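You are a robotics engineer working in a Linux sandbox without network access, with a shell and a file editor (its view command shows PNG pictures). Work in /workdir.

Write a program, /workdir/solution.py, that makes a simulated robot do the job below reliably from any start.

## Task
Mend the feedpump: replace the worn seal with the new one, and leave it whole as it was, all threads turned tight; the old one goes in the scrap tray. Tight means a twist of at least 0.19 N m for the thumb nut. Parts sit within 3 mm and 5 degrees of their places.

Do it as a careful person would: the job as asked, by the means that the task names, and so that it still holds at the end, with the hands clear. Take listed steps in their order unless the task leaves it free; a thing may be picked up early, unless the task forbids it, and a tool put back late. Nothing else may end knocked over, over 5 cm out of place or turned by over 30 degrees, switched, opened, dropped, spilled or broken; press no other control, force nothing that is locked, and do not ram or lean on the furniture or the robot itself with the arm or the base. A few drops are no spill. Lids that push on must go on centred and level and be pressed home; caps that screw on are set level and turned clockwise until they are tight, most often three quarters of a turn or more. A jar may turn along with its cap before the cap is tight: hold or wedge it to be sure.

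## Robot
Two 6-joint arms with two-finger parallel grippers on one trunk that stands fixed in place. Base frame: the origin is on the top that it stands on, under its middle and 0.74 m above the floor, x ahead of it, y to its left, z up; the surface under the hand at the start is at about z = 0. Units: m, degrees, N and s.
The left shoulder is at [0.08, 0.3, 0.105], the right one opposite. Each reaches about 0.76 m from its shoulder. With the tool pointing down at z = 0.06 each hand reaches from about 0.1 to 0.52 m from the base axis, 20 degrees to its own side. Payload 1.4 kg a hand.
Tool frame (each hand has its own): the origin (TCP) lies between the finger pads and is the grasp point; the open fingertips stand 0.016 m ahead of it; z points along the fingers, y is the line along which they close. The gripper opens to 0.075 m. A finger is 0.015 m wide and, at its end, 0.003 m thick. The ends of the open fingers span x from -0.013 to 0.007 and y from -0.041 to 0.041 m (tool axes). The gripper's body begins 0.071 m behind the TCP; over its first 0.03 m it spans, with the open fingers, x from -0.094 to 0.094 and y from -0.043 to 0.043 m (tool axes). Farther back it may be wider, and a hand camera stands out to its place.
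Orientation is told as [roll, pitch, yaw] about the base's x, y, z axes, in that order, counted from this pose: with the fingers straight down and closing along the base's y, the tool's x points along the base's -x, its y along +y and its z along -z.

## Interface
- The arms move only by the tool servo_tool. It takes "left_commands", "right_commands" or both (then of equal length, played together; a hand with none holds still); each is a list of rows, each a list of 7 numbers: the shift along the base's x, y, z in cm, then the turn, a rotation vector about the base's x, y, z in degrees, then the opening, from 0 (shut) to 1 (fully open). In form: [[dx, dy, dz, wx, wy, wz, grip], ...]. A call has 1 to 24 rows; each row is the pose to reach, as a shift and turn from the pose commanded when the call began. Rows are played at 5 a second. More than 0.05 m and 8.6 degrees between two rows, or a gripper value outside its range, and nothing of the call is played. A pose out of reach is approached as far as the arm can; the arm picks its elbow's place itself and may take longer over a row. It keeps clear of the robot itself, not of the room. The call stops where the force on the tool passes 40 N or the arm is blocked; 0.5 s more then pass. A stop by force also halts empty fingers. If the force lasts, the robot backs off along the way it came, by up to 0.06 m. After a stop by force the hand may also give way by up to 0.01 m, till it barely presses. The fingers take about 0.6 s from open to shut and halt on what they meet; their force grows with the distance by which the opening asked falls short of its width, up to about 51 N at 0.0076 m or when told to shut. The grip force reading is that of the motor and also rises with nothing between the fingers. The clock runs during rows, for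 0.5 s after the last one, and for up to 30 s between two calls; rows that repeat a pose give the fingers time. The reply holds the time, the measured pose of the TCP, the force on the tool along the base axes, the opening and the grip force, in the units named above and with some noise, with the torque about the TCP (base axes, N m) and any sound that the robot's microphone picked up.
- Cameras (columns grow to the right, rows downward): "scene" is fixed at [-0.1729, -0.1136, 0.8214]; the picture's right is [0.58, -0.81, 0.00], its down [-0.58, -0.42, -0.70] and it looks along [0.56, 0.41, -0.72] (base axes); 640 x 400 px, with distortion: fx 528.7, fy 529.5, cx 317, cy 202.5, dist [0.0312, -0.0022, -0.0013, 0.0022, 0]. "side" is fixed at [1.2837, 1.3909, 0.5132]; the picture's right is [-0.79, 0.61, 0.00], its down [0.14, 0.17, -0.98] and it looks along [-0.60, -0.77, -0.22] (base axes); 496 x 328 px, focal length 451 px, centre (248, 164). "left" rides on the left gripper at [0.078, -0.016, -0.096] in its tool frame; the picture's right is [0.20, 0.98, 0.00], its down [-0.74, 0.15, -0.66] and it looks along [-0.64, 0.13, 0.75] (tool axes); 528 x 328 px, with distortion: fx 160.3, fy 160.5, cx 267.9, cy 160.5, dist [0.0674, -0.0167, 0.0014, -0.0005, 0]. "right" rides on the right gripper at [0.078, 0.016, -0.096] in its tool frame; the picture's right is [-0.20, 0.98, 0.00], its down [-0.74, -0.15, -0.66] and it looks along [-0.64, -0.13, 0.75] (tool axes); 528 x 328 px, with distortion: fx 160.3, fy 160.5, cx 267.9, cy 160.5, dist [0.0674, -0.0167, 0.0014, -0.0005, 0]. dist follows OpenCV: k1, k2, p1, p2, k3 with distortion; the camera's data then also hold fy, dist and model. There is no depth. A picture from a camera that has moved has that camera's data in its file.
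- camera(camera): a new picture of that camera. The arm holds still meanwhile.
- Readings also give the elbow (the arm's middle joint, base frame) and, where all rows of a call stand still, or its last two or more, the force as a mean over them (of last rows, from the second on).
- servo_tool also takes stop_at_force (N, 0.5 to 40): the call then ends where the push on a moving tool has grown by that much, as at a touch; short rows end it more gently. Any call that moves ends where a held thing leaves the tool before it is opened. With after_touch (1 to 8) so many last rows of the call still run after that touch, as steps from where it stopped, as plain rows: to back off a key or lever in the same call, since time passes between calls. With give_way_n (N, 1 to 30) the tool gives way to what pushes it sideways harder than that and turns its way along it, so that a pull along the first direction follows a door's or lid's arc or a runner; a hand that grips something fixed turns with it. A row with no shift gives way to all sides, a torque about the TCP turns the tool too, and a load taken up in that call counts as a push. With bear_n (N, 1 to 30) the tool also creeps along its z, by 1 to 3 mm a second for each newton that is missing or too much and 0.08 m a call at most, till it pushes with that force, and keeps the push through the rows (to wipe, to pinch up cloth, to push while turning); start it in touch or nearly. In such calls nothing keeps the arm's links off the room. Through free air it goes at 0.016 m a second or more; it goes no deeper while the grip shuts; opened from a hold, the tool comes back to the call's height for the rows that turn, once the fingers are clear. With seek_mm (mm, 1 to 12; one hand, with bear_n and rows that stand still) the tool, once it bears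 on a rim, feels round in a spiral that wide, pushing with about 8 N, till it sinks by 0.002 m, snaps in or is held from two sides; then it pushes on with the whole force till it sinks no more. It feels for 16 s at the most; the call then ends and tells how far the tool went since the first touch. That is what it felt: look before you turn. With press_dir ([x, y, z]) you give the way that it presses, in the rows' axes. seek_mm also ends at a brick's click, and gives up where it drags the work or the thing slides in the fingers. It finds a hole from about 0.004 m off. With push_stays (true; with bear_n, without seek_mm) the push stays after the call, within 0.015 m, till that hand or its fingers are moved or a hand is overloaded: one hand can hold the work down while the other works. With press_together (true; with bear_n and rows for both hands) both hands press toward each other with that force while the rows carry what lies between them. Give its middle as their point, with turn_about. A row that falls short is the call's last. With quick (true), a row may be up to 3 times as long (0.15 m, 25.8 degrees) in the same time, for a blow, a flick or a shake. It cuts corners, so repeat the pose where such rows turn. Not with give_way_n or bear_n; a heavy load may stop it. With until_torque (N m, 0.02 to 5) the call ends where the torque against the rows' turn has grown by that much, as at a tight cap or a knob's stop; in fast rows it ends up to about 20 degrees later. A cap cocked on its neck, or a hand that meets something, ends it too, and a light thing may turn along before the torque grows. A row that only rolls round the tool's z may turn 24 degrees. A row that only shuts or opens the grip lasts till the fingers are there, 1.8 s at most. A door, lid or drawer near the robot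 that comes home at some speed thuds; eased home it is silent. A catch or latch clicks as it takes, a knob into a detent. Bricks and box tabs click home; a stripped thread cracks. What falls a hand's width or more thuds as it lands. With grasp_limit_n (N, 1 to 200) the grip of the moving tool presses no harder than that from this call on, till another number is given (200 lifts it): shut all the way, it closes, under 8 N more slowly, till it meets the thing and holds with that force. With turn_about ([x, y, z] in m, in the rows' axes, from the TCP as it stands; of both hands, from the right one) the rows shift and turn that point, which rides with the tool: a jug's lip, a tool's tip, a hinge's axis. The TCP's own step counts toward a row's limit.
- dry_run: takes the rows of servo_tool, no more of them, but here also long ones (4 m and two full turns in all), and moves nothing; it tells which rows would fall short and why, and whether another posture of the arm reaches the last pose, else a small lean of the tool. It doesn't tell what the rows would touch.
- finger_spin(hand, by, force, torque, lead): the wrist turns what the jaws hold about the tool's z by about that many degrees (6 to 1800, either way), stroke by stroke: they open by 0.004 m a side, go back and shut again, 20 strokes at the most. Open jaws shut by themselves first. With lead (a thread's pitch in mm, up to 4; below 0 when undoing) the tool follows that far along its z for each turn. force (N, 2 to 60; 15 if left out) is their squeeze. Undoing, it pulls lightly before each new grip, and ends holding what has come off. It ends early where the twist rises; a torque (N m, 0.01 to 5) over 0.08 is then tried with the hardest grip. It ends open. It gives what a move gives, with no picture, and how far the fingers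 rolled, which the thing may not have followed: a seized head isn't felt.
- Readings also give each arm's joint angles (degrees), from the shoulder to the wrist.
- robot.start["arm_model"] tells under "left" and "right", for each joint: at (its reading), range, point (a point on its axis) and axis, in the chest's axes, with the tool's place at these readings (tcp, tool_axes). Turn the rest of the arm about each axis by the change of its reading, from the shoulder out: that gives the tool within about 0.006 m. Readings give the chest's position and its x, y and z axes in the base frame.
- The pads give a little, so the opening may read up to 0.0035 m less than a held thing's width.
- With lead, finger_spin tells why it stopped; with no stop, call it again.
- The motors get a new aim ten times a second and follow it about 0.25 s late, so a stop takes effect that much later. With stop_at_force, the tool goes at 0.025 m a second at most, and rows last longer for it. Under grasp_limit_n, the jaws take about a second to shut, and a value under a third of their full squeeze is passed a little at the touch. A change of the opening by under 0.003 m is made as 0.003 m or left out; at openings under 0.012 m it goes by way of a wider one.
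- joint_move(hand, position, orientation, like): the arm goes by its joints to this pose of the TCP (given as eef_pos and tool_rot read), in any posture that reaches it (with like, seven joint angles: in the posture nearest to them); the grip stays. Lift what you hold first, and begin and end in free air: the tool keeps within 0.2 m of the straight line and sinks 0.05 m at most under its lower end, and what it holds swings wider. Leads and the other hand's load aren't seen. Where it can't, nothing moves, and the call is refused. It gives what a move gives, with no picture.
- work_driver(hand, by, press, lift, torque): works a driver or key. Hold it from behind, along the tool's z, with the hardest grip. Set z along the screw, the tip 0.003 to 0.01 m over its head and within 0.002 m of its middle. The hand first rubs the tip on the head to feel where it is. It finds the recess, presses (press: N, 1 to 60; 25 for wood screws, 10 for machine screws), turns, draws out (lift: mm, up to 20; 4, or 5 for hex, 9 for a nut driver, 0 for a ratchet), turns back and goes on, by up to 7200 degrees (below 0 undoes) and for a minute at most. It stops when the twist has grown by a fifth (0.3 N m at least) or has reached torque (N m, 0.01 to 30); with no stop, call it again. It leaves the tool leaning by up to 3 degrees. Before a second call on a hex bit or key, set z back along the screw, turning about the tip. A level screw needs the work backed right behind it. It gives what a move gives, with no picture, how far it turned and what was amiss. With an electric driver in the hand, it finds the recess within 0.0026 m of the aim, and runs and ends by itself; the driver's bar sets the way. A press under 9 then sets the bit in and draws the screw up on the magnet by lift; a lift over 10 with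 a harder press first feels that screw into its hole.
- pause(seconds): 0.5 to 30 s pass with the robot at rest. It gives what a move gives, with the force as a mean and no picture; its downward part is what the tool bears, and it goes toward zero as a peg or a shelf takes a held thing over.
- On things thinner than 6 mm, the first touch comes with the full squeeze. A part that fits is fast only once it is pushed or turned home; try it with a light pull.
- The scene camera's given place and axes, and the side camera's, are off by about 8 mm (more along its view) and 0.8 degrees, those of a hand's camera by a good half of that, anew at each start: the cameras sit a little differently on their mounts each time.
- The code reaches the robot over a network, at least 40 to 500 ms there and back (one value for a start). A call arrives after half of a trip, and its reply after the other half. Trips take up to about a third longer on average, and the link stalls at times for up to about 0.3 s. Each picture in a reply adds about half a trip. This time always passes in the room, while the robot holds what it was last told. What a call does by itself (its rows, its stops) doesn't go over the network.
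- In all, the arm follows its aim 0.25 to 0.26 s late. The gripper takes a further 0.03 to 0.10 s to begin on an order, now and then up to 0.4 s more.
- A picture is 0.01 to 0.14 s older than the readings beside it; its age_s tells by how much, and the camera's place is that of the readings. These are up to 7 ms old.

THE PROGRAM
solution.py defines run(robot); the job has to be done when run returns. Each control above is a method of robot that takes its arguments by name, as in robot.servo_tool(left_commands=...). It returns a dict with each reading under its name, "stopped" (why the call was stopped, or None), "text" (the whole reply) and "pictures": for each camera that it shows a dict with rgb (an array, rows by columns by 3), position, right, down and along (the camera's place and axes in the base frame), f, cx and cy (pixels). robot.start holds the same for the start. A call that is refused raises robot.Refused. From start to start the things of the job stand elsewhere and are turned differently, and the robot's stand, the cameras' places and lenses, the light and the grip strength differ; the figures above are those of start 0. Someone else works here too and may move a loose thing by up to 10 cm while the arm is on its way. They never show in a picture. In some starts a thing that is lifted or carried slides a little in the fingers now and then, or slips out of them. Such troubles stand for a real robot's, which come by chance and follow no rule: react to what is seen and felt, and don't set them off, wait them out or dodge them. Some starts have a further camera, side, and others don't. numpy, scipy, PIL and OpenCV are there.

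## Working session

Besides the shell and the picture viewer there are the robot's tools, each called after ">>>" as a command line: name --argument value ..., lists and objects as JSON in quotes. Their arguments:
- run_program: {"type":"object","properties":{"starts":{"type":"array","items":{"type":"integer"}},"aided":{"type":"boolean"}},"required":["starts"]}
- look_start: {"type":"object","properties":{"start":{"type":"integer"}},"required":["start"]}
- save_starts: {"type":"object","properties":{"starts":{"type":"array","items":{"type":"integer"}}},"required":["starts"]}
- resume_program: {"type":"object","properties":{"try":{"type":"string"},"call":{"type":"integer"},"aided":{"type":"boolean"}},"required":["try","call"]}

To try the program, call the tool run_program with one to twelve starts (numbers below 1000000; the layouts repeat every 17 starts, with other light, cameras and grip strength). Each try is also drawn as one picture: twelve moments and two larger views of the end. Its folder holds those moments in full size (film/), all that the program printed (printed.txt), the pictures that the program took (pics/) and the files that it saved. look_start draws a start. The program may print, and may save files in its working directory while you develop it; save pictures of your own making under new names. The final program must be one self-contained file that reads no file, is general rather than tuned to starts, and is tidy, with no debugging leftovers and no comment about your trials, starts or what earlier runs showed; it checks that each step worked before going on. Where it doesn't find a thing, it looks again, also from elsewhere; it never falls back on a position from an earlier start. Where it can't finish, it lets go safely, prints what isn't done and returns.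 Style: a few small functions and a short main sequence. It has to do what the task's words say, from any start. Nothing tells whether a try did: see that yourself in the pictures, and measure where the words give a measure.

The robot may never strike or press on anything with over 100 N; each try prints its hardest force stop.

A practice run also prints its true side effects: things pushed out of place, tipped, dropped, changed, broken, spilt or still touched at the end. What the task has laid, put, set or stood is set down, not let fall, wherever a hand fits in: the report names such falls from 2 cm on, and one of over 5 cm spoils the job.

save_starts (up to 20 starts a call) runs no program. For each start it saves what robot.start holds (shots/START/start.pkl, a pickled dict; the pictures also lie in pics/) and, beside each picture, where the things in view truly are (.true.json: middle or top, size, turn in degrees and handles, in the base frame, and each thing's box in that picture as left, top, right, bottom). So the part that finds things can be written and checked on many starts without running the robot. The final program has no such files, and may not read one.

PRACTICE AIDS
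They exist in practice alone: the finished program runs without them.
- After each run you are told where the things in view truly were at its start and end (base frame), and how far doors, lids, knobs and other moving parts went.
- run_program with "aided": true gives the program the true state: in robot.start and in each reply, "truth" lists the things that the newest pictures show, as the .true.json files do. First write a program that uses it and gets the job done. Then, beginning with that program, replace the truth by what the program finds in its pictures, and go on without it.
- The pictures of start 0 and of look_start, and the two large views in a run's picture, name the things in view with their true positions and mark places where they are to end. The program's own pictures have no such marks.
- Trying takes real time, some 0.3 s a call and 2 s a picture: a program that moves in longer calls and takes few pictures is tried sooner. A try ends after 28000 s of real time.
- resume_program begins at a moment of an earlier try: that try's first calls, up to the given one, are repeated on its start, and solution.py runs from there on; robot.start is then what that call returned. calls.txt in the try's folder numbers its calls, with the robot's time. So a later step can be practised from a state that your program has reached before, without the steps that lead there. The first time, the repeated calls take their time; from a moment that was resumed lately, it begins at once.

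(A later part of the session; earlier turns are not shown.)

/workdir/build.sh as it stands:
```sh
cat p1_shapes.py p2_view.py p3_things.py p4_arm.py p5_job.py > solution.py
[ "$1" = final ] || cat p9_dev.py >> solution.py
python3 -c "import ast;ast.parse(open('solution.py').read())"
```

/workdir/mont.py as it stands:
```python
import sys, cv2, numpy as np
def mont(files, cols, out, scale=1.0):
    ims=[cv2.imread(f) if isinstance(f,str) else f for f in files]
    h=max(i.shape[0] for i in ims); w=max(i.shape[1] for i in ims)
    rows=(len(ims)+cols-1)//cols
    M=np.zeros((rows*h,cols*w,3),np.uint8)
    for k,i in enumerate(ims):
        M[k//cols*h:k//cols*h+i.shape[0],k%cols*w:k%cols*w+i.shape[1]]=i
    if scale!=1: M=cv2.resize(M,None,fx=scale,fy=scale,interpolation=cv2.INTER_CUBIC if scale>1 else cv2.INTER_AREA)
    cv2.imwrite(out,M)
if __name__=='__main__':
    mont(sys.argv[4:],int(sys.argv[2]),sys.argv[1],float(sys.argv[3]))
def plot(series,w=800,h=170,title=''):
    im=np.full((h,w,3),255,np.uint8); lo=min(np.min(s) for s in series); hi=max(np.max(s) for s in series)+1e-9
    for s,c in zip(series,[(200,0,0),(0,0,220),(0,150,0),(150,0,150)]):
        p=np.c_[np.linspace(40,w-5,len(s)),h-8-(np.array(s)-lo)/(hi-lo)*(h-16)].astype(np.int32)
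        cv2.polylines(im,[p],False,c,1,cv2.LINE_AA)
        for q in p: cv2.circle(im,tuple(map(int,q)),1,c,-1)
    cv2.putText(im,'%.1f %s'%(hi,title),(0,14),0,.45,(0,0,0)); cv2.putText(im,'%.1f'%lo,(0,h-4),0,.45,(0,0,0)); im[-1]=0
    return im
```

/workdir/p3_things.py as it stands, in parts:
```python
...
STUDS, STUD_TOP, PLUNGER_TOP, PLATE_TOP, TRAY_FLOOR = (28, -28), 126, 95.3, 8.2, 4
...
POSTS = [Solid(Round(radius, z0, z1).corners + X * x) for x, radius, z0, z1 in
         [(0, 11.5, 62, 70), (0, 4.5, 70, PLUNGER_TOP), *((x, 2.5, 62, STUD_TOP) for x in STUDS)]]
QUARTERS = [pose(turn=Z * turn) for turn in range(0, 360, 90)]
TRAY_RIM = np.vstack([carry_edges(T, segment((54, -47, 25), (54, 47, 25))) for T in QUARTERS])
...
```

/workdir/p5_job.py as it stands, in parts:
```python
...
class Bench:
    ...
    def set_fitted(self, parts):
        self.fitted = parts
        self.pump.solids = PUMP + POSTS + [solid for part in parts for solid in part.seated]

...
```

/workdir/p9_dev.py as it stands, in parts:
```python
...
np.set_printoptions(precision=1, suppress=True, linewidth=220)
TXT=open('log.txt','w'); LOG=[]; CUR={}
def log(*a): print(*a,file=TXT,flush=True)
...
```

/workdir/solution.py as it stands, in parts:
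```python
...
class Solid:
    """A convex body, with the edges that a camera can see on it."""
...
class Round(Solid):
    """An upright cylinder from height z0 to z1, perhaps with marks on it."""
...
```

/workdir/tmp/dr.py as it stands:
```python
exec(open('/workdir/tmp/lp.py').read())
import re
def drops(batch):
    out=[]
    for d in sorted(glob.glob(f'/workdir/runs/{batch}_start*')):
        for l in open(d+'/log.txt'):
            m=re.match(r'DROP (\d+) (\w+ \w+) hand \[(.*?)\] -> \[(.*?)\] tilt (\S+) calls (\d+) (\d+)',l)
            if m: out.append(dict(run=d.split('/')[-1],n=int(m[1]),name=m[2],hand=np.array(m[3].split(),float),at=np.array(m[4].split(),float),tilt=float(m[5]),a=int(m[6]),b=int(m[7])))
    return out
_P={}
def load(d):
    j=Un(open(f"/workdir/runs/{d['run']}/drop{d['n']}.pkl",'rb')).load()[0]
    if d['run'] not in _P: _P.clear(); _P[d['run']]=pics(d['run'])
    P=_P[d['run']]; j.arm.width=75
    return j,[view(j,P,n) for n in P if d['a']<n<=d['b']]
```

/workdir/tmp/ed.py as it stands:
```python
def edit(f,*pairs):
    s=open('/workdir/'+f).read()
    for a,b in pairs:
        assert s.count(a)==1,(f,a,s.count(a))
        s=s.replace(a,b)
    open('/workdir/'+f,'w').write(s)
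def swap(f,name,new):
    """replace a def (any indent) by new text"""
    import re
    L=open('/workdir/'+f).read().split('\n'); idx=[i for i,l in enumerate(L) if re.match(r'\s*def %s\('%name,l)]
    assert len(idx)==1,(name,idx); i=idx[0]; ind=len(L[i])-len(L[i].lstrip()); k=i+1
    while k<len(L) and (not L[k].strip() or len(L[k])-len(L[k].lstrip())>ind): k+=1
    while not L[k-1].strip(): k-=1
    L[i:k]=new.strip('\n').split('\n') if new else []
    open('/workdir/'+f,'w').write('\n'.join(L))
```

```bash
cd /workdir/tmp && cat x2.py && cat base.py lp.py && cat d4.py
```

```text
def experiment(j):
    j.begin(); arm=j.arm; rng=np.random.default_rng(int(abs(arm.offsets[1])*1e4))
    n=0
    for part in (*j.nuts,j.bar,j.head,j.collar,j.worn_seal):
        loose=False
        for tries in range(3):
            if part in j.nuts and not loose:
                j.unscrew(part); arm.touch_down(j.pump.at@part.seat@j.grip,5); j.leave_fitted(); loose=True
            CUR['next_drop']=rng.uniform(30,105) if tries<2 else None
            try:
                j.grasp(part); j.lift(part.post+12-j.held_at()[2,3])
                j.scrap(part) if part is j.worn_seal else j.put_aside(part)
                CUR['drop']=None; break
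            except Setback as e: log('SETBACK',e)
            if not j.slipped(): return
            last=j.held_at(); j.held=None; arm.open(75); arm.rise(max(10,200-arm.tool[2,3]))
            j.obstacles.append(Thing('maybe',[Box(45,30,0,part.post+part.height+8)],at=j.pump.at))
            mid=j.pump.at[:3,3]; got=None; n0=j.robot.n
            def truth():
                c=[np.r_[carry(j.pump.at@inv(CUR['P']),u[:3]),u[3:]] for u in CUR['now'].get(part.name,[])]
                others=[o.at[:3,3] if o in j.things else carry(j.pump.at,o.home[:3,3]) for o in j.nuts if o is not part and part in j.nuts]
                c=[u for u in c if all(norm(u[:2]-o[:2])>9 for o in others)]
                return c[0] if c else None
            def see(point,swing,hs):
                tools=(arm.leaned(arm.above(point,h,swing)) for h in hs)
                T=next((T for T in tools if arm.margin(T)>1 and j.room(j.hand(T,75))>12),None)
                if T is None or not j.route(T,8): return None
                j.travel(T,8); j.look(); return truth()
            for swing in (0,90,-90):
                t=see(mid,swing,(170,185,200,215)); got=t if t is not None else got
            for p in [carry(j.pump.at,(0,-110,0)),carry(j.pump.at,(-120,0,0)),carry(j.pump.at,(120,0,0))]:
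                if got is not None: break
                got=see(p,0,(120,160,200))
            if got is not None and got[2]<100:
                for swing in (0,90,-90): see(got[:3],swing,(100,130,160,190))
            j.obstacles.pop(); n+=1
            with open('drop%d.pkl'%n,'wb') as f: Pk(f).dump((j,j.robot.n,0))
            if got is None: log('DROP',n,part.name,'lost',n0,j.robot.n); break
            q=carry(inv(j.pump.at),got[:3]); log('DROP',n,part.name,'hand',carry(inv(j.pump.at),last[:3,3]),'->',q,'tilt',got[4],'calls',n0,j.robot.n)
            if norm(q[:2]-part.seat[:2,3])<4 and got[4]<6 and abs(q[2]-part.height/2-part.seat[2,3])<3:
                j.set_fitted(j.fitted+[part]); continue
            if q[2]>60 and part is not j.worn_seal:
                return
            part.at=pose((*got[:2],0),Z*got[3]); j.things.append(part); break
experiment(job)
import sys; sys.path.insert(0,'/workdir')
import os
for _f in ('p1_shapes','p2_view','p3_things','p4_arm','p5_job'):
    if os.path.exists('/workdir/'+_f+'.py'): exec(open('/workdir/'+_f+'.py').read())
import pickle,glob,json,time
from mont import mont,plot
np.set_printoptions(precision=2, suppress=True, linewidth=200)
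def shot(s):
    st=pickle.load(open(f'/workdir/shots/{s}/start.pkl','rb')); tr={}
    for f in glob.glob(f'/workdir/shots/{s}/pics/*.true.json')+glob.glob(f'/workdir/shots/{s%17}/pics/*.true.json'):
        for t in json.load(open(f))['things']:
            if 'centre' in t: tr.setdefault(t['name'],pose((t['centre'][0]*1000,t['centre'][1]*1000,0),(0,0,t['yaw'])))
    tr['pump']=tr.get('wash block',tr.get('pump head'))
    return st,tr
def draw(v,items,s=5,box=None,half=80,g=0.7):
    pts=[v.project(carry(T,e[:,:3])) for e,T in items]
    if box is None:
        c=np.vstack(pts); c=(c.min(0)+c.max(0))/2
    else: c=np.array(box)
    o=np.clip((c-half).astype(int),0,v.size-2*half)
    a=v.rgb[o[1]:o[1]+2*half,o[0]:o[0]+2*half,::-1]; a=(255*(a/255.)**g).astype(np.uint8)
    a=cv2.resize(a,None,fx=s,fy=s,interpolation=cv2.INTER_CUBIC)
    for p,col in zip(pts,[(0,0,255),(0,255,0),(255,0,0),(0,255,255),(255,0,255)]*3):
        for q in (p-o+.5)*s-.5: cv2.circle(a,(int(q[0]*16),int(q[1]*16)),14,col,-1,cv2.LINE_AA,4)
    return a
exec(open('/workdir/tmp/base.py').read())
class Un(pickle.Unpickler):
    def persistent_load(s,k): return RB if k=='robot' else globals()[k]
class R: pass
RB=R()
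def state(run,k): return Un(open(f'/workdir/runs/{run}/state{k}.pkl','rb')).load()[0]
def pics(run): return {n:(w,r) for n,w,r in pickle.load(open(f'/workdir/runs/{run}/pics.pkl','rb'))}
def view(j,P,n):
    RB.camera=lambda camera:P[n][1]
    return j.look()
def rgb(P,n,g=0.7):
    a=next(iter(P[n][1]['pictures'].values()))['rgb'][...,::-1]; a=(255*(a/255.)**g).astype(np.uint8); cv2.putText(a,str(n),(5,20),0,.6,(0,0,255),2); return a
exec(open('/workdir/tmp/dr.py').read())
half=int(sys.argv[1]); only=sys.argv[2:]
D=drops('024'); runs=sorted({d['run'] for d in D})
def rebuild(j0):
    RB.start=None; j=Job(RB); j.arm=j0.arm; j.pump.at=j0.pump.at; j.tray.at=j0.tray.at; j.obstacles=j0.obstacles
    A=lambda q:[*q.nuts,q.bar,q.head,q.collar,q.worn_seal,q.new_seal]; M=dict(zip(A(j0),A(j)))
    for o,p in M.items(): p.at=o.at
    j.things=[j.pump,j.tray]+[M[o] for o in j0.things if o in M]; j.set_fitted([M[o] for o in j0.fitted]); return j,A(j)
for d in D:
    key=d['run'][9:]+'.%d'%d['n']
    if runs.index(d['run'])%2!=half or d['at'][2]<0 or only and key not in only: continue
    j0,vs=load(d); j,parts=rebuild(j0)
    part=next(p for p in parts if p.name==d['name'] and p not in j.things and p not in j.fitted)
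    for v in vs: v.screens=v.screens[:1]+j.others()
    j.things.append(part); j.lookouts=lambda p:[]; t0=time.time(); R=[]
    rank=j.rank; j.rank=lambda *a:(R.append(rank(*a)),R[-1])[1]
    try: j.hunt(part,j.pump.at@pose(d['hand']),vs,500)
    except Setback as e: print('NONE',key,d['name'],d['at'],d['tilt'],'%.2f'%best(R[-1],(0,0))[1],flush=True); continue
    q=inv(j.pump.at)@part.at; s='%s %s z%d t%d | %s t%.0f %.2f seat %d askew %d'%(key,d['name'],d['at'][2],d['tilt'],(carry(q,Z*part.height/2)-d['at']).round(),tilt(q),best(R[-1])[1],j.at_seat(part,part.at),j.askew(part,part.at))
    t1=time.time()
    if j.askew(part,part.at) and not j.at_seat(part,part.at):
        try:
            g,rest=j.righting_grip(part,part.width+14); tool=inv(j.pump.at)@part.at@g
            s+=' grip z %s comf %.1f rest tilt %.0f z %.0f'%(tool[:3,2].round(2),j.comfort(part,part.at,g,part.width+14,30),tilt(rest),(rest@g)[2,3])
            j.things.remove(part); j.held,j.grip=part,rest@g; s+=' spot %s'%(inv(j.pump.at)@j.free_spot(part))[:2,3]
        except Setback as e: s+=' '+str(e)
    print(s,'%.0fs %.0fs'%(t1-t0,time.time()-t1),flush=True)
```

```bash
cd /workdir/tmp && cat > e39.py <<'EOF'
from ed import *
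edit('p3_things.py',('QUARTERS = [','BOLTS = [Solid(Round(6, PLATE_TOP, 12.5).corners + (x, y, 0)) for x in (-70, 70) for y in (-40, 40)]\nQUARTERS = ['))
edit('p5_job.py',('PUMP + POSTS + [','PUMP + POSTS + BOLTS + ['))
EOF
python3 e39.py && cd .. && sh build.sh final && mkdir -p old/v026 && cp p*.py old/v026/ && python3 -m pyflakes solution.py; wc solution.py; cd tmp; (timeout 500 python3 d4.py 0 0.8 0.1 0.2 & timeout 500 python3 d4.py 1 3.8 0.8 0.1; wait) 2>&1 | tail -20
```

```text
 1377  8563 69097 solution.py
0.1 thumb nut z7 t0 | [ 2. -3. -1.] t0 1.78 seat 0 askew 0 19s 0s
0.2 thumb nut z7 t0 | [ 9.  1. -1.] t0 1.51 seat 0 askew 0 17s 0s
0.8 worn seal z13 t0 | [-0.  1.  0.] t0 2.12 seat 0 askew 0 10s 0s
python3.13: No module named pyflakes
```

```bash
cd /workdir/tmp; (timeout 500 python3 d4.py 0 3.8 & timeout 500 python3 d4.py 1 3.8; wait) 2>&1 | tail -20
```

```text
3.8 worn seal z13 t180 | [-3. -3.  0.] t0 2.62 seat 0 askew 0 19s 0s
```

>>> run_program --starts '[102,103,104,105,106,107,108,109,110,111,112,117]'

```text
start 102: the program ran to its end; ended at 1182 s after 402 calls; force stops 0; side effects: none; picture: runs/026_start102/film.png
truly, at the start (base frame, m): wash block middle [0.392, 0.272, 0.054], turned -135.0 degrees; new seal middle [0.455, 0.177, 0.005], turned 20.0 degrees; pump head middle [0.392, 0.272, 0.082], turned -135.0 degrees; clamp bar middle [0.392, 0.272, 0.107], turned -135.0 degrees; thumb nut middle [0.412, 0.292, 0.117], turned -135.0 degrees; thumb nut middle [0.373, 0.252, 0.117], turned -135.0 degrees; pmp scrap top [0.251, 0.131, 0.004], turned -135.0 degrees; scrap tray middle [0.251, 0.131, 0.013], turned -135.0 degrees; leaflet middle [0.572, -0.001, 0.133], turned -152.0 degrees
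truly, at the end (base frame, m): wash block middle [0.392, 0.273, 0.054], turned -135.0 degrees; new seal middle [0.392, 0.273, 0.075], turned 112.0 degrees; pump head middle [0.393, 0.273, 0.082], turned -135.0 degrees; clamp bar middle [0.393, 0.273, 0.106], turned -135.0 degrees; thumb nut middle [0.412, 0.292, 0.117], turned 149.0 degrees; thumb nut middle [0.373, 0.252, 0.117], turned -91.0 degrees; worn seal middle [0.254, 0.13, 0.009], turned -135.0 degrees; pmp scrap top [0.251, 0.131, 0.004], turned -135.0 degrees; scrap tray middle [0.251, 0.131, 0.013], turned -135.0 degrees; leaflet middle [0.572, -0.001, 0.133], turned -152.0 degrees
The pump has its new seal and is whole again.

start 103: the program ran to its end; ended at 1022 s after 364 calls; force stops 0; side effects: none; picture: runs/026_start103/film.png
truly, at the start (base frame, m): wash block middle [0.322, 0.202, 0.054], turned -135.0 degrees; new seal middle [0.398, 0.379, 0.005], turned -47.0 degrees; pump head middle [0.322, 0.202, 0.082], turned -135.0 degrees; clamp bar middle [0.322, 0.202, 0.107], turned -135.0 degrees; thumb nut middle [0.342, 0.221, 0.117], turned -135.0 degrees; thumb nut middle [0.302, 0.182, 0.117], turned -135.0 degrees; pmp scrap top [0.18, 0.06, 0.004], turned -135.0 degrees; scrap tray middle [0.18, 0.06, 0.013], turned -135.0 degrees; leaflet middle [0.526, -0.042, 0.133], turned -144.0 degrees
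truly, at the end (base frame, m): wash block middle [0.322, 0.202, 0.054], turned -135.0 degrees; new seal middle [0.322, 0.201, 0.075], turned -102.0 degrees; pump head middle [0.322, 0.202, 0.082], turned -136.0 degrees; clamp bar middle [0.322, 0.202, 0.106], turned -135.0 degrees; thumb nut middle [0.342, 0.221, 0.117], turned -175.0 degrees; thumb nut middle [0.302, 0.182, 0.117], turned 178.0 degrees; worn seal middle [0.182, 0.06, 0.009], turned -135.0 degrees; pmp scrap top [0.18, 0.06, 0.004], turned -135.0 degrees; scrap tray middle [0.18, 0.06, 0.013], turned -135.0 degrees; leaflet middle [0.526, -0.042, 0.133], turned -144.0 degrees
The pump has its new seal and is whole again.

start 104: the program ran to its end; ended at 1188 s after 443 calls; force stops 0; side effects: none; picture: runs/026_start104/film.png
truly, at the start (base frame, m): wash block middle [0.322, 0.202, 0.054], turned -135.0 degrees; new seal middle [0.343, 0.349, 0.005], turned 82.0 degrees; pump head middle [0.322, 0.202, 0.082], turned -135.0 degrees; clamp bar middle [0.322, 0.202, 0.107], turned -135.0 degrees; thumb nut middle [0.342, 0.221, 0.117], turned -135.0 degrees; thumb nut middle [0.302, 0.182, 0.117], turned -135.0 degrees; pmp scrap top [0.18, 0.06, 0.004], turned -135.0 degrees; scrap tray middle [0.18, 0.06, 0.013], turned -135.0 degrees; leaflet middle [0.591, -0.003, 0.133], turned -122.0 degrees
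truly, at the end (base frame, m): wash block middle [0.322, 0.202, 0.054], turned -135.0 degrees; new seal middle [0.322, 0.202, 0.075], turned 27.0 degrees; pump head middle [0.322, 0.202, 0.082], turned -135.0 degrees; clamp bar middle [0.321, 0.201, 0.106], turned -135.0 degrees; thumb nut middle [0.342, 0.221, 0.117], turned -174.0 degrees; thumb nut middle [0.302, 0.182, 0.117], turned 147.0 degrees; worn seal middle [0.181, 0.056, 0.009], turned -137.0 degrees; pmp scrap top [0.18, 0.06, 0.004], turned -135.0 degrees; scrap tray middle [0.18, 0.06, 0.013], turned -135.0 degrees; leaflet middle [0.591, -0.003, 0.133], turned -122.0 degrees
take off the pump head: the pump head slipped from the fingers
take off the pump head: stopped in row 1 (left hand): the held thing left the tool; the commanded pose is now the measured one
fit a thumb nut: stopped in row 3 (left hand): the held thing left the tool; the commanded pose is now the measured one
The pump has its new seal and is whole again.

start 105: the program ran to its end; ended at 1006 s after 374 calls; force stops 0; side effects: none; picture: runs/026_start105/film.png
truly, at the start (base frame, m): wash block middle [0.357, 0.237, 0.054], turned -135.0 degrees; new seal middle [0.437, 0.362, 0.005], turned 142.0 degrees; pump head middle [0.357, 0.237, 0.082], turned -135.0 degrees; clamp bar middle [0.357, 0.237, 0.106], turned -135.0 degrees; thumb nut middle [0.377, 0.257, 0.117], turned -135.0 degrees; thumb nut middle [0.337, 0.217, 0.117], turned -135.0 degrees; pmp scrap top [0.216, 0.095, 0.004], turned -135.0 degrees; leaflet middle [0.595, 0.077, 0.133], turned -146.0 degrees; scrap tray middle [0.216, 0.095, 0.013], turned -135.0 degrees
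truly, at the end (base frame, m): wash block middle [0.357, 0.237, 0.054], turned -135.0 degrees; new seal middle [0.357, 0.237, 0.075], turned 78.0 degrees; pump head middle [0.358, 0.237, 0.082], turned -135.0 degrees; clamp bar middle [0.357, 0.236, 0.106], turned -135.0 degrees; thumb nut middle [0.377, 0.257, 0.117], turned -150.0 degrees; thumb nut middle [0.337, 0.217, 0.117], turned -114.0 degrees; worn seal middle [0.22, 0.092, 0.009], turned -135.0 degrees; pmp scrap top [0.216, 0.095, 0.004], turned -135.0 degrees; scrap tray middle [0.216, 0.095, 0.013], turned -135.0 degrees; leaflet middle [0.595, 0.077, 0.133], turned -146.0 degrees
The pump has its new seal and is whole again.

start 106: the program ran to its end; ended at 1033 s after 383 calls; force stops 0; side effects: none; picture: runs/026_start106/film.png
truly, at the start (base frame, m): wash block middle [0.322, 0.202, 0.054], turned -135.0 degrees; new seal middle [0.478, 0.231, 0.005], turned 175.0 degrees; pump head middle [0.322, 0.202, 0.082], turned -135.0 degrees; clamp bar middle [0.322, 0.202, 0.107], turned -135.0 degrees; thumb nut middle [0.342, 0.221, 0.117], turned -135.0 degrees; thumb nut middle [0.302, 0.182, 0.117], turned -135.0 degrees; pmp scrap top [0.18, 0.06, 0.004], turned -135.0 degrees; leaflet middle [0.532, -0.002, 0.133], turned -138.0 degrees; scrap tray middle [0.18, 0.06, 0.013], turned -135.0 degrees
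truly, at the end (base frame, m): wash block middle [0.321, 0.202, 0.054], turned -135.0 degrees; new seal middle [0.322, 0.202, 0.075], turned 142.0 degrees; pump head middle [0.322, 0.202, 0.082], turned -136.0 degrees; clamp bar middle [0.322, 0.201, 0.106], turned -135.0 degrees; thumb nut middle [0.342, 0.221, 0.117], turned 174.0 degrees; thumb nut middle [0.302, 0.182, 0.117], turned -147.0 degrees; worn seal middle [0.184, 0.059, 0.009], turned -134.0 degrees; pmp scrap top [0.18, 0.06, 0.004], turned -135.0 degrees; scrap tray middle [0.18, 0.06, 0.013], turned -135.0 degrees; leaflet middle [0.532, -0.002, 0.133], turned -138.0 degrees
The pump has its new seal and is whole again.

start 107: the program ran to its end; ended at 1050 s after 372 calls; force stops 0; side effects: none; picture: runs/026_start107/film.png
truly, at the start (base frame, m): wash block middle [0.322, 0.202, 0.054], turned -135.0 degrees; new seal middle [0.423, 0.25, 0.005], turned 78.0 degrees; pump head middle [0.322, 0.202, 0.082], turned -135.0 degrees; clamp bar middle [0.322, 0.202, 0.107], turned -135.0 degrees; thumb nut middle [0.342, 0.221, 0.117], turned -135.0 degrees; thumb nut middle [0.302, 0.182, 0.117], turned -135.0 degrees; pmp scrap top [0.18, 0.06, 0.004], turned -135.0 degrees; leaflet middle [0.506, -0.03, 0.133], turned -145.0 degrees; scrap tray middle [0.18, 0.06, 0.013], turned -135.0 degrees
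truly, at the end (base frame, m): wash block middle [0.322, 0.202, 0.054], turned -135.0 degrees; new seal middle [0.322, 0.201, 0.075], turned 63.0 degrees; pump head middle [0.322, 0.202, 0.082], turned -136.0 degrees; clamp bar middle [0.321, 0.201, 0.106], turned -135.0 degrees; thumb nut middle [0.342, 0.221, 0.117], turned -132.0 degrees; thumb nut middle [0.302, 0.182, 0.117], turned 106.0 degrees; worn seal middle [0.182, 0.06, 0.009], turned -134.0 degrees; pmp scrap top [0.18, 0.06, 0.004], turned -135.0 degrees; leaflet middle [0.506, -0.03, 0.133], turned -145.0 degrees; scrap tray middle [0.18, 0.06, 0.013], turned -135.0 degrees
The pump has its new seal and is whole again.

start 108: the program ran to its end; ended at 1104 s after 392 calls; force stops 1, the hardest at 40 N; side effects: none; picture: runs/026_start108/film.png
truly, at the start (base frame, m): wash block middle [0.392, 0.272, 0.054], turned -135.0 degrees; new seal middle [0.29, 0.298, 0.005], turned 59.0 degrees; pump head middle [0.392, 0.272, 0.082], turned -135.0 degrees; clamp bar middle [0.392, 0.272, 0.107], turned -135.0 degrees; thumb nut middle [0.412, 0.292, 0.117], turned -135.0 degrees; thumb nut middle [0.373, 0.252, 0.117], turned -135.0 degrees; pmp scrap top [0.251, 0.131, 0.004], turned -135.0 degrees; scrap tray middle [0.251, 0.131, 0.013], turned -135.0 degrees; leaflet middle [0.71, 0.053, 0.133], turned -132.0 degrees
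truly, at the end (base frame, m): wash block middle [0.392, 0.272, 0.054], turned -135.0 degrees; new seal middle [0.393, 0.272, 0.075], turned 26.0 degrees; pump head middle [0.393, 0.272, 0.082], turned -135.0 degrees; clamp bar middle [0.393, 0.272, 0.106], turned -136.0 degrees; thumb nut middle [0.412, 0.292, 0.117], turned -104.0 degrees; thumb nut middle [0.373, 0.252, 0.117], turned -39.0 degrees; worn seal middle [0.255, 0.131, 0.009], turned -135.0 degrees; pmp scrap top [0.251, 0.131, 0.004], turned -135.0 degrees; scrap tray middle [0.251, 0.131, 0.013], turned -135.0 degrees; leaflet middle [0.71, 0.053, 0.133], turned -132.0 degrees
screw it down: stopped in row 1 (left hand): the force on the tool passed its limit at 40 N (the readings are from after the stop); the commanded pose is now the measured one
screw it down: stopped in row 7 (left hand): the held thing left the tool; the commanded pose is now the measured one
screw it down: stopped in row 7 (left hand): the held thing left the tool; the commanded pose is now the measured one
screw it down: stopped in row 7 (left hand): the held thing left the tool; the commanded pose is now the measured one
screw it down: stopped in row 7 (left hand): the held thing left the tool; the commanded pose is now the measured one
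screw it down: stopped in row 1 (left hand): the held thing left the tool; the commanded pose is now the measured one
Not done: screw it down, tighten the other nut again, take the hand away

start 109: the program ran to its end; ended at 1178 s after 405 calls; force stops 0; side effects: none; picture: runs/026_start109/film.png
truly, at the start (base frame, m): wash block middle [0.322, 0.202, 0.054], turned -135.0 degrees; new seal middle [0.237, 0.152, 0.005], turned -180.0 degrees; pump head middle [0.322, 0.202, 0.082], turned -135.0 degrees; clamp bar middle [0.322, 0.202, 0.107], turned -135.0 degrees; thumb nut middle [0.342, 0.221, 0.117], turned -135.0 degrees; thumb nut middle [0.302, 0.182, 0.117], turned -135.0 degrees; pmp scrap top [0.18, 0.06, 0.004], turned -135.0 degrees; scrap tray middle [0.18, 0.06, 0.013], turned -135.0 degrees; leaflet middle [0.634, 0.029, 0.133], turned -140.0 degrees
truly, at the end (base frame, m): wash block middle [0.322, 0.202, 0.054], turned -135.0 degrees; new seal middle [0.322, 0.201, 0.075], turned -175.0 degrees; pump head middle [0.322, 0.202, 0.082], turned -135.0 degrees; clamp bar middle [0.322, 0.202, 0.106], turned -136.0 degrees; thumb nut middle [0.342, 0.221, 0.117], turned -151.0 degrees; thumb nut middle [0.302, 0.182, 0.117], turned 166.0 degrees; worn seal middle [0.181, 0.056, 0.009], turned 135.0 degrees; pmp scrap top [0.18, 0.06, 0.004], turned -135.0 degrees; scrap tray middle [0.18, 0.06, 0.013], turned -135.0 degrees; leaflet middle [0.634, 0.029, 0.133], turned -140.0 degrees
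The pump has its new seal and is whole again.

start 110: the program ran to its end; ended at 1087 s after 378 calls; force stops 0; side effects: none; picture: runs/026_start110/film.png
truly, at the start (base frame, m): wash block middle [0.357, 0.308, 0.054], turned -135.0 degrees; new seal middle [0.314, 0.423, 0.005], turned -97.0 degrees; pump head middle [0.357, 0.308, 0.082], turned -135.0 degrees; clamp bar middle [0.357, 0.308, 0.107], turned -135.0 degrees; thumb nut middle [0.377, 0.327, 0.117], turned -135.0 degrees; thumb nut middle [0.337, 0.288, 0.117], turned -135.0 degrees; pmp scrap top [0.216, 0.166, 0.004], turned -135.0 degrees; scrap tray middle [0.216, 0.166, 0.013], turned -135.0 degrees; leaflet middle [0.504, 0.001, 0.133], turned -127.0 degrees
truly, at the end (base frame, m): wash block middle [0.357, 0.308, 0.054], turned -135.0 degrees; new seal middle [0.357, 0.308, 0.075], turned -155.0 degrees; pump head middle [0.357, 0.308, 0.082], turned -135.0 degrees; clamp bar middle [0.357, 0.307, 0.106], turned -135.0 degrees; thumb nut middle [0.377, 0.327, 0.117], turned -123.0 degrees; thumb nut middle [0.337, 0.288, 0.117], turned 168.0 degrees; scrap tray middle [0.216, 0.166, 0.013], turned -135.0 degrees; leaflet middle [0.504, 0.001, 0.133], turned -127.0 degrees
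The pump has its new seal and is whole again.

start 111: the program ran to its end; ended at 1065 s after 359 calls; force stops 0; side effects: none; picture: runs/026_start111/film.png
truly, at the start (base frame, m): wash block middle [0.322, 0.202, 0.054], turned -135.0 degrees; new seal middle [0.485, 0.246, 0.005], turned -46.0 degrees; pump head middle [0.322, 0.202, 0.082], turned -135.0 degrees; clamp bar middle [0.322, 0.202, 0.107], turned -135.0 degrees; thumb nut middle [0.342, 0.221, 0.117], turned -135.0 degrees; thumb nut middle [0.302, 0.182, 0.117], turned -135.0 degrees; pmp scrap top [0.18, 0.06, 0.004], turned -135.0 degrees; scrap tray middle [0.18, 0.06, 0.013], turned -135.0 degrees; leaflet middle [0.552, -0.043, 0.133], turned -145.0 degrees
truly, at the end (base frame, m): wash block middle [0.322, 0.201, 0.054], turned -135.0 degrees; new seal middle [0.322, 0.201, 0.075], turned -20.0 degrees; pump head middle [0.322, 0.202, 0.082], turned -135.0 degrees; clamp bar middle [0.322, 0.201, 0.106], turned -135.0 degrees; thumb nut middle [0.342, 0.221, 0.117], turned 166.0 degrees; thumb nut middle [0.302, 0.182, 0.117], turned -139.0 degrees; worn seal middle [0.181, 0.056, 0.009], turned 135.0 degrees; pmp scrap top [0.18, 0.06, 0.004], turned -135.0 degrees; scrap tray middle [0.18, 0.06, 0.013], turned -135.0 degrees; leaflet middle [0.552, -0.043, 0.133], turned -145.0 degrees
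The pump has its new seal and is whole again.

start 112: the program ran to its end; ended at 1086 s after 383 calls; force stops 0; side effects: none; picture: runs/026_start112/film.png
truly, at the start (base frame, m): wash block middle [0.322, 0.343, 0.054], turned -135.0 degrees; new seal middle [0.251, 0.38, 0.005], turned -42.0 degrees; pump head middle [0.322, 0.343, 0.082], turned -135.0 degrees; clamp bar middle [0.322, 0.343, 0.106], turned -135.0 degrees; thumb nut middle [0.342, 0.363, 0.117], turned -135.0 degrees; thumb nut middle [0.302, 0.323, 0.117], turned -135.0 degrees; pmp scrap top [0.18, 0.202, 0.004], turned -135.0 degrees; leaflet middle [0.439, 0.111, 0.133], turned -116.0 degrees; scrap tray middle [0.18, 0.202, 0.013], turned -135.0 degrees
truly, at the end (base frame, m): wash block middle [0.322, 0.343, 0.054], turned -135.0 degrees; new seal middle [0.322, 0.343, 0.075], turned 33.0 degrees; pump head middle [0.322, 0.343, 0.082], turned -135.0 degrees; clamp bar middle [0.322, 0.343, 0.106], turned -135.0 degrees; thumb nut middle [0.342, 0.363, 0.117], turned 161.0 degrees; thumb nut middle [0.302, 0.323, 0.117], turned 155.0 degrees; worn seal middle [0.184, 0.2, 0.009], turned -135.0 degrees; pmp scrap top [0.18, 0.201, 0.004], turned -135.0 degrees; scrap tray middle [0.18, 0.201, 0.013], turned -135.0 degrees; leaflet middle [0.442, 0.109, 0.133], turned -116.0 degrees
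fit a thumb nut: the fingers did not get down beside the thumb nut
The pump has its new seal and is whole again.

start 117: the program ran to its end; ended at 1119 s after 398 calls; force stops 0; side effects: none; picture: runs/026_start117/film.png
truly, at the start (base frame, m): wash block middle [0.235, -0.08, 0.054], turned -90.0 degrees; new seal middle [0.222, 0.154, 0.005], turned -41.0 degrees; pump head middle [0.235, -0.08, 0.082], turned -90.0 degrees; clamp bar middle [0.235, -0.08, 0.107], turned -90.0 degrees; thumb nut middle [0.235, -0.052, 0.117], turned -90.0 degrees; thumb nut middle [0.235, -0.108, 0.117], turned -90.0 degrees; pmp scrap top [0.235, -0.28, 0.004], turned -90.0 degrees; scrap tray middle [0.235, -0.28, 0.013], turned -90.0 degrees; leaflet middle [0.564, -0.105, 0.133], turned -80.0 degrees
truly, at the end (base frame, m): wash block middle [0.235, -0.08, 0.054], turned -90.0 degrees; pump head middle [0.235, -0.08, 0.082], turned -90.0 degrees; clamp bar middle [0.235, -0.08, 0.106], turned -90.0 degrees; thumb nut middle [0.235, -0.052, 0.117], turned 30.0 degrees; thumb nut middle [0.235, -0.108, 0.117], turned 164.0 degrees; worn seal middle [0.239, -0.279, 0.009], turned -90.0 degrees; pmp scrap top [0.235, -0.28, 0.004], turned -90.0 degrees; scrap tray middle [0.235, -0.28, 0.013], turned -90.0 degrees; leaflet middle [0.564, -0.105, 0.133], turned -80.0 degrees
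The pump has its new seal and is whole again.
```

```bash
cd /workdir/runs/026_start108 && ls . film | head -40 && tail -50 calls.txt | cut -c1-260
```

```text
.:
calls.txt
film
film.png
pics
printed.txt
solution.py

film:
00_0s.png
01_51s.png
02_99s.png
03_154s.png
04_196s.png
05_285s.png
06_356s.png
07_491s.png
08_610s.png
09_838s.png
10_981s.png
11_1104s.png
343 984.3 s servo_tool
344 987.5 s servo_tool
345 990.6 s servo_tool
346 994.3 s servo_tool
347 997.4 s servo_tool
348 1000.0 s servo_tool
349 1001.5 s servo_tool
350 1002.8 s servo_tool
351 1003.9 s servo_tool
352 1005.6 s servo_tool
353 1006.9 s servo_tool
354 1009.6 s servo_tool
355 1012.5 s servo_tool
356 1012.8 s camera
357 1017.9 s servo_tool
358 1020.7 s servo_tool
359 1022.2 s servo_tool
360 1023.6 s servo_tool
361 1027.1 s servo_tool
362 1030.0 s servo_tool
363 1033.0 s servo_tool
364 1035.9 s servo_tool
365 1036.1 s camera
366 1041.5 s servo_tool
367 1044.5 s servo_tool
368 1046.0 s servo_tool
369 1047.3 s servo_tool
370 1051.0 s servo_tool
371 1054.0 s servo_tool
372 1054.2 s camera
373 1059.3 s servo_tool
374 1062.2 s servo_tool
375 1063.8 s servo_tool
376 1065.1 s servo_tool
377 1068.8 s servo_tool
378 1071.7 s servo_tool
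379 1071.9 s camera
380 1077.0 s servo_tool
381 1079.6 s servo_tool
382 1081.2 s servo_tool
383 1082.5 s servo_tool
384 1086.2 s servo_tool
385 1089.1 s servo_tool
386 1089.4 s camera
387 1094.5 s servo_tool
388 1096.3 s servo_tool
389 1097.5 s servo_tool
390 1099.0 s servo_tool
391 1100.3 s servo_tool
392 1103.6 s servo_tool
```

View /workdir/runs/026_start110/film.png

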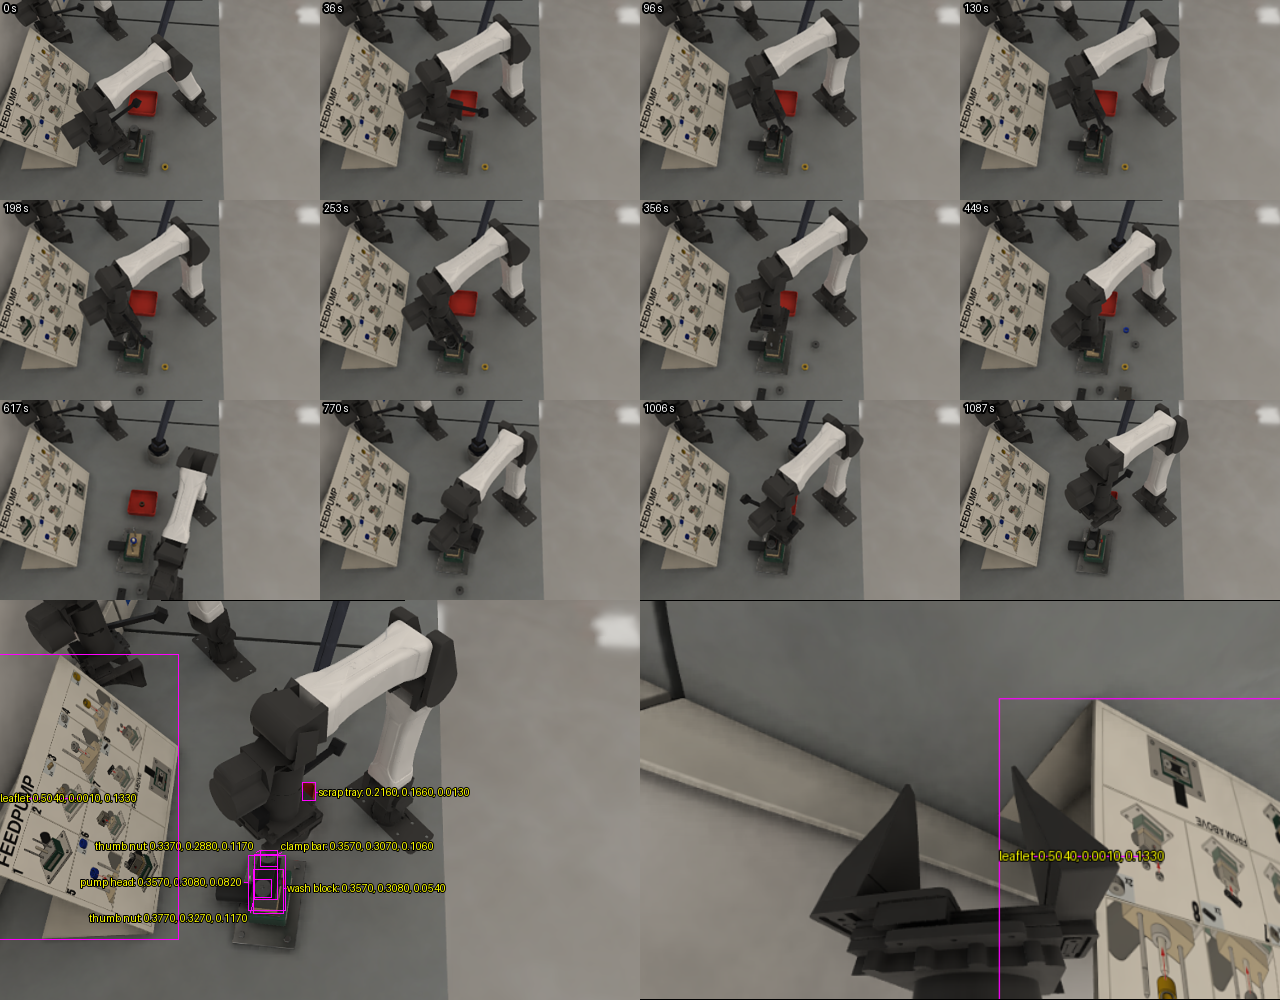

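```bash
cd /workdir && echo '{}' > dev.json && sed -i "s|^TXT=open('log.txt','w'); LOG=\[\]; CUR={}|TXT=open('log.txt','w'); LOG=[]; CUR={}; print(os.getcwd(),file=TXT)|" p9_dev.py && sh build.sh && grep -n "getcwd" solution.py
```

```text
1383:TXT=open('log.txt','w'); LOG=[]; CUR={}; print(os.getcwd(),file=TXT)
```

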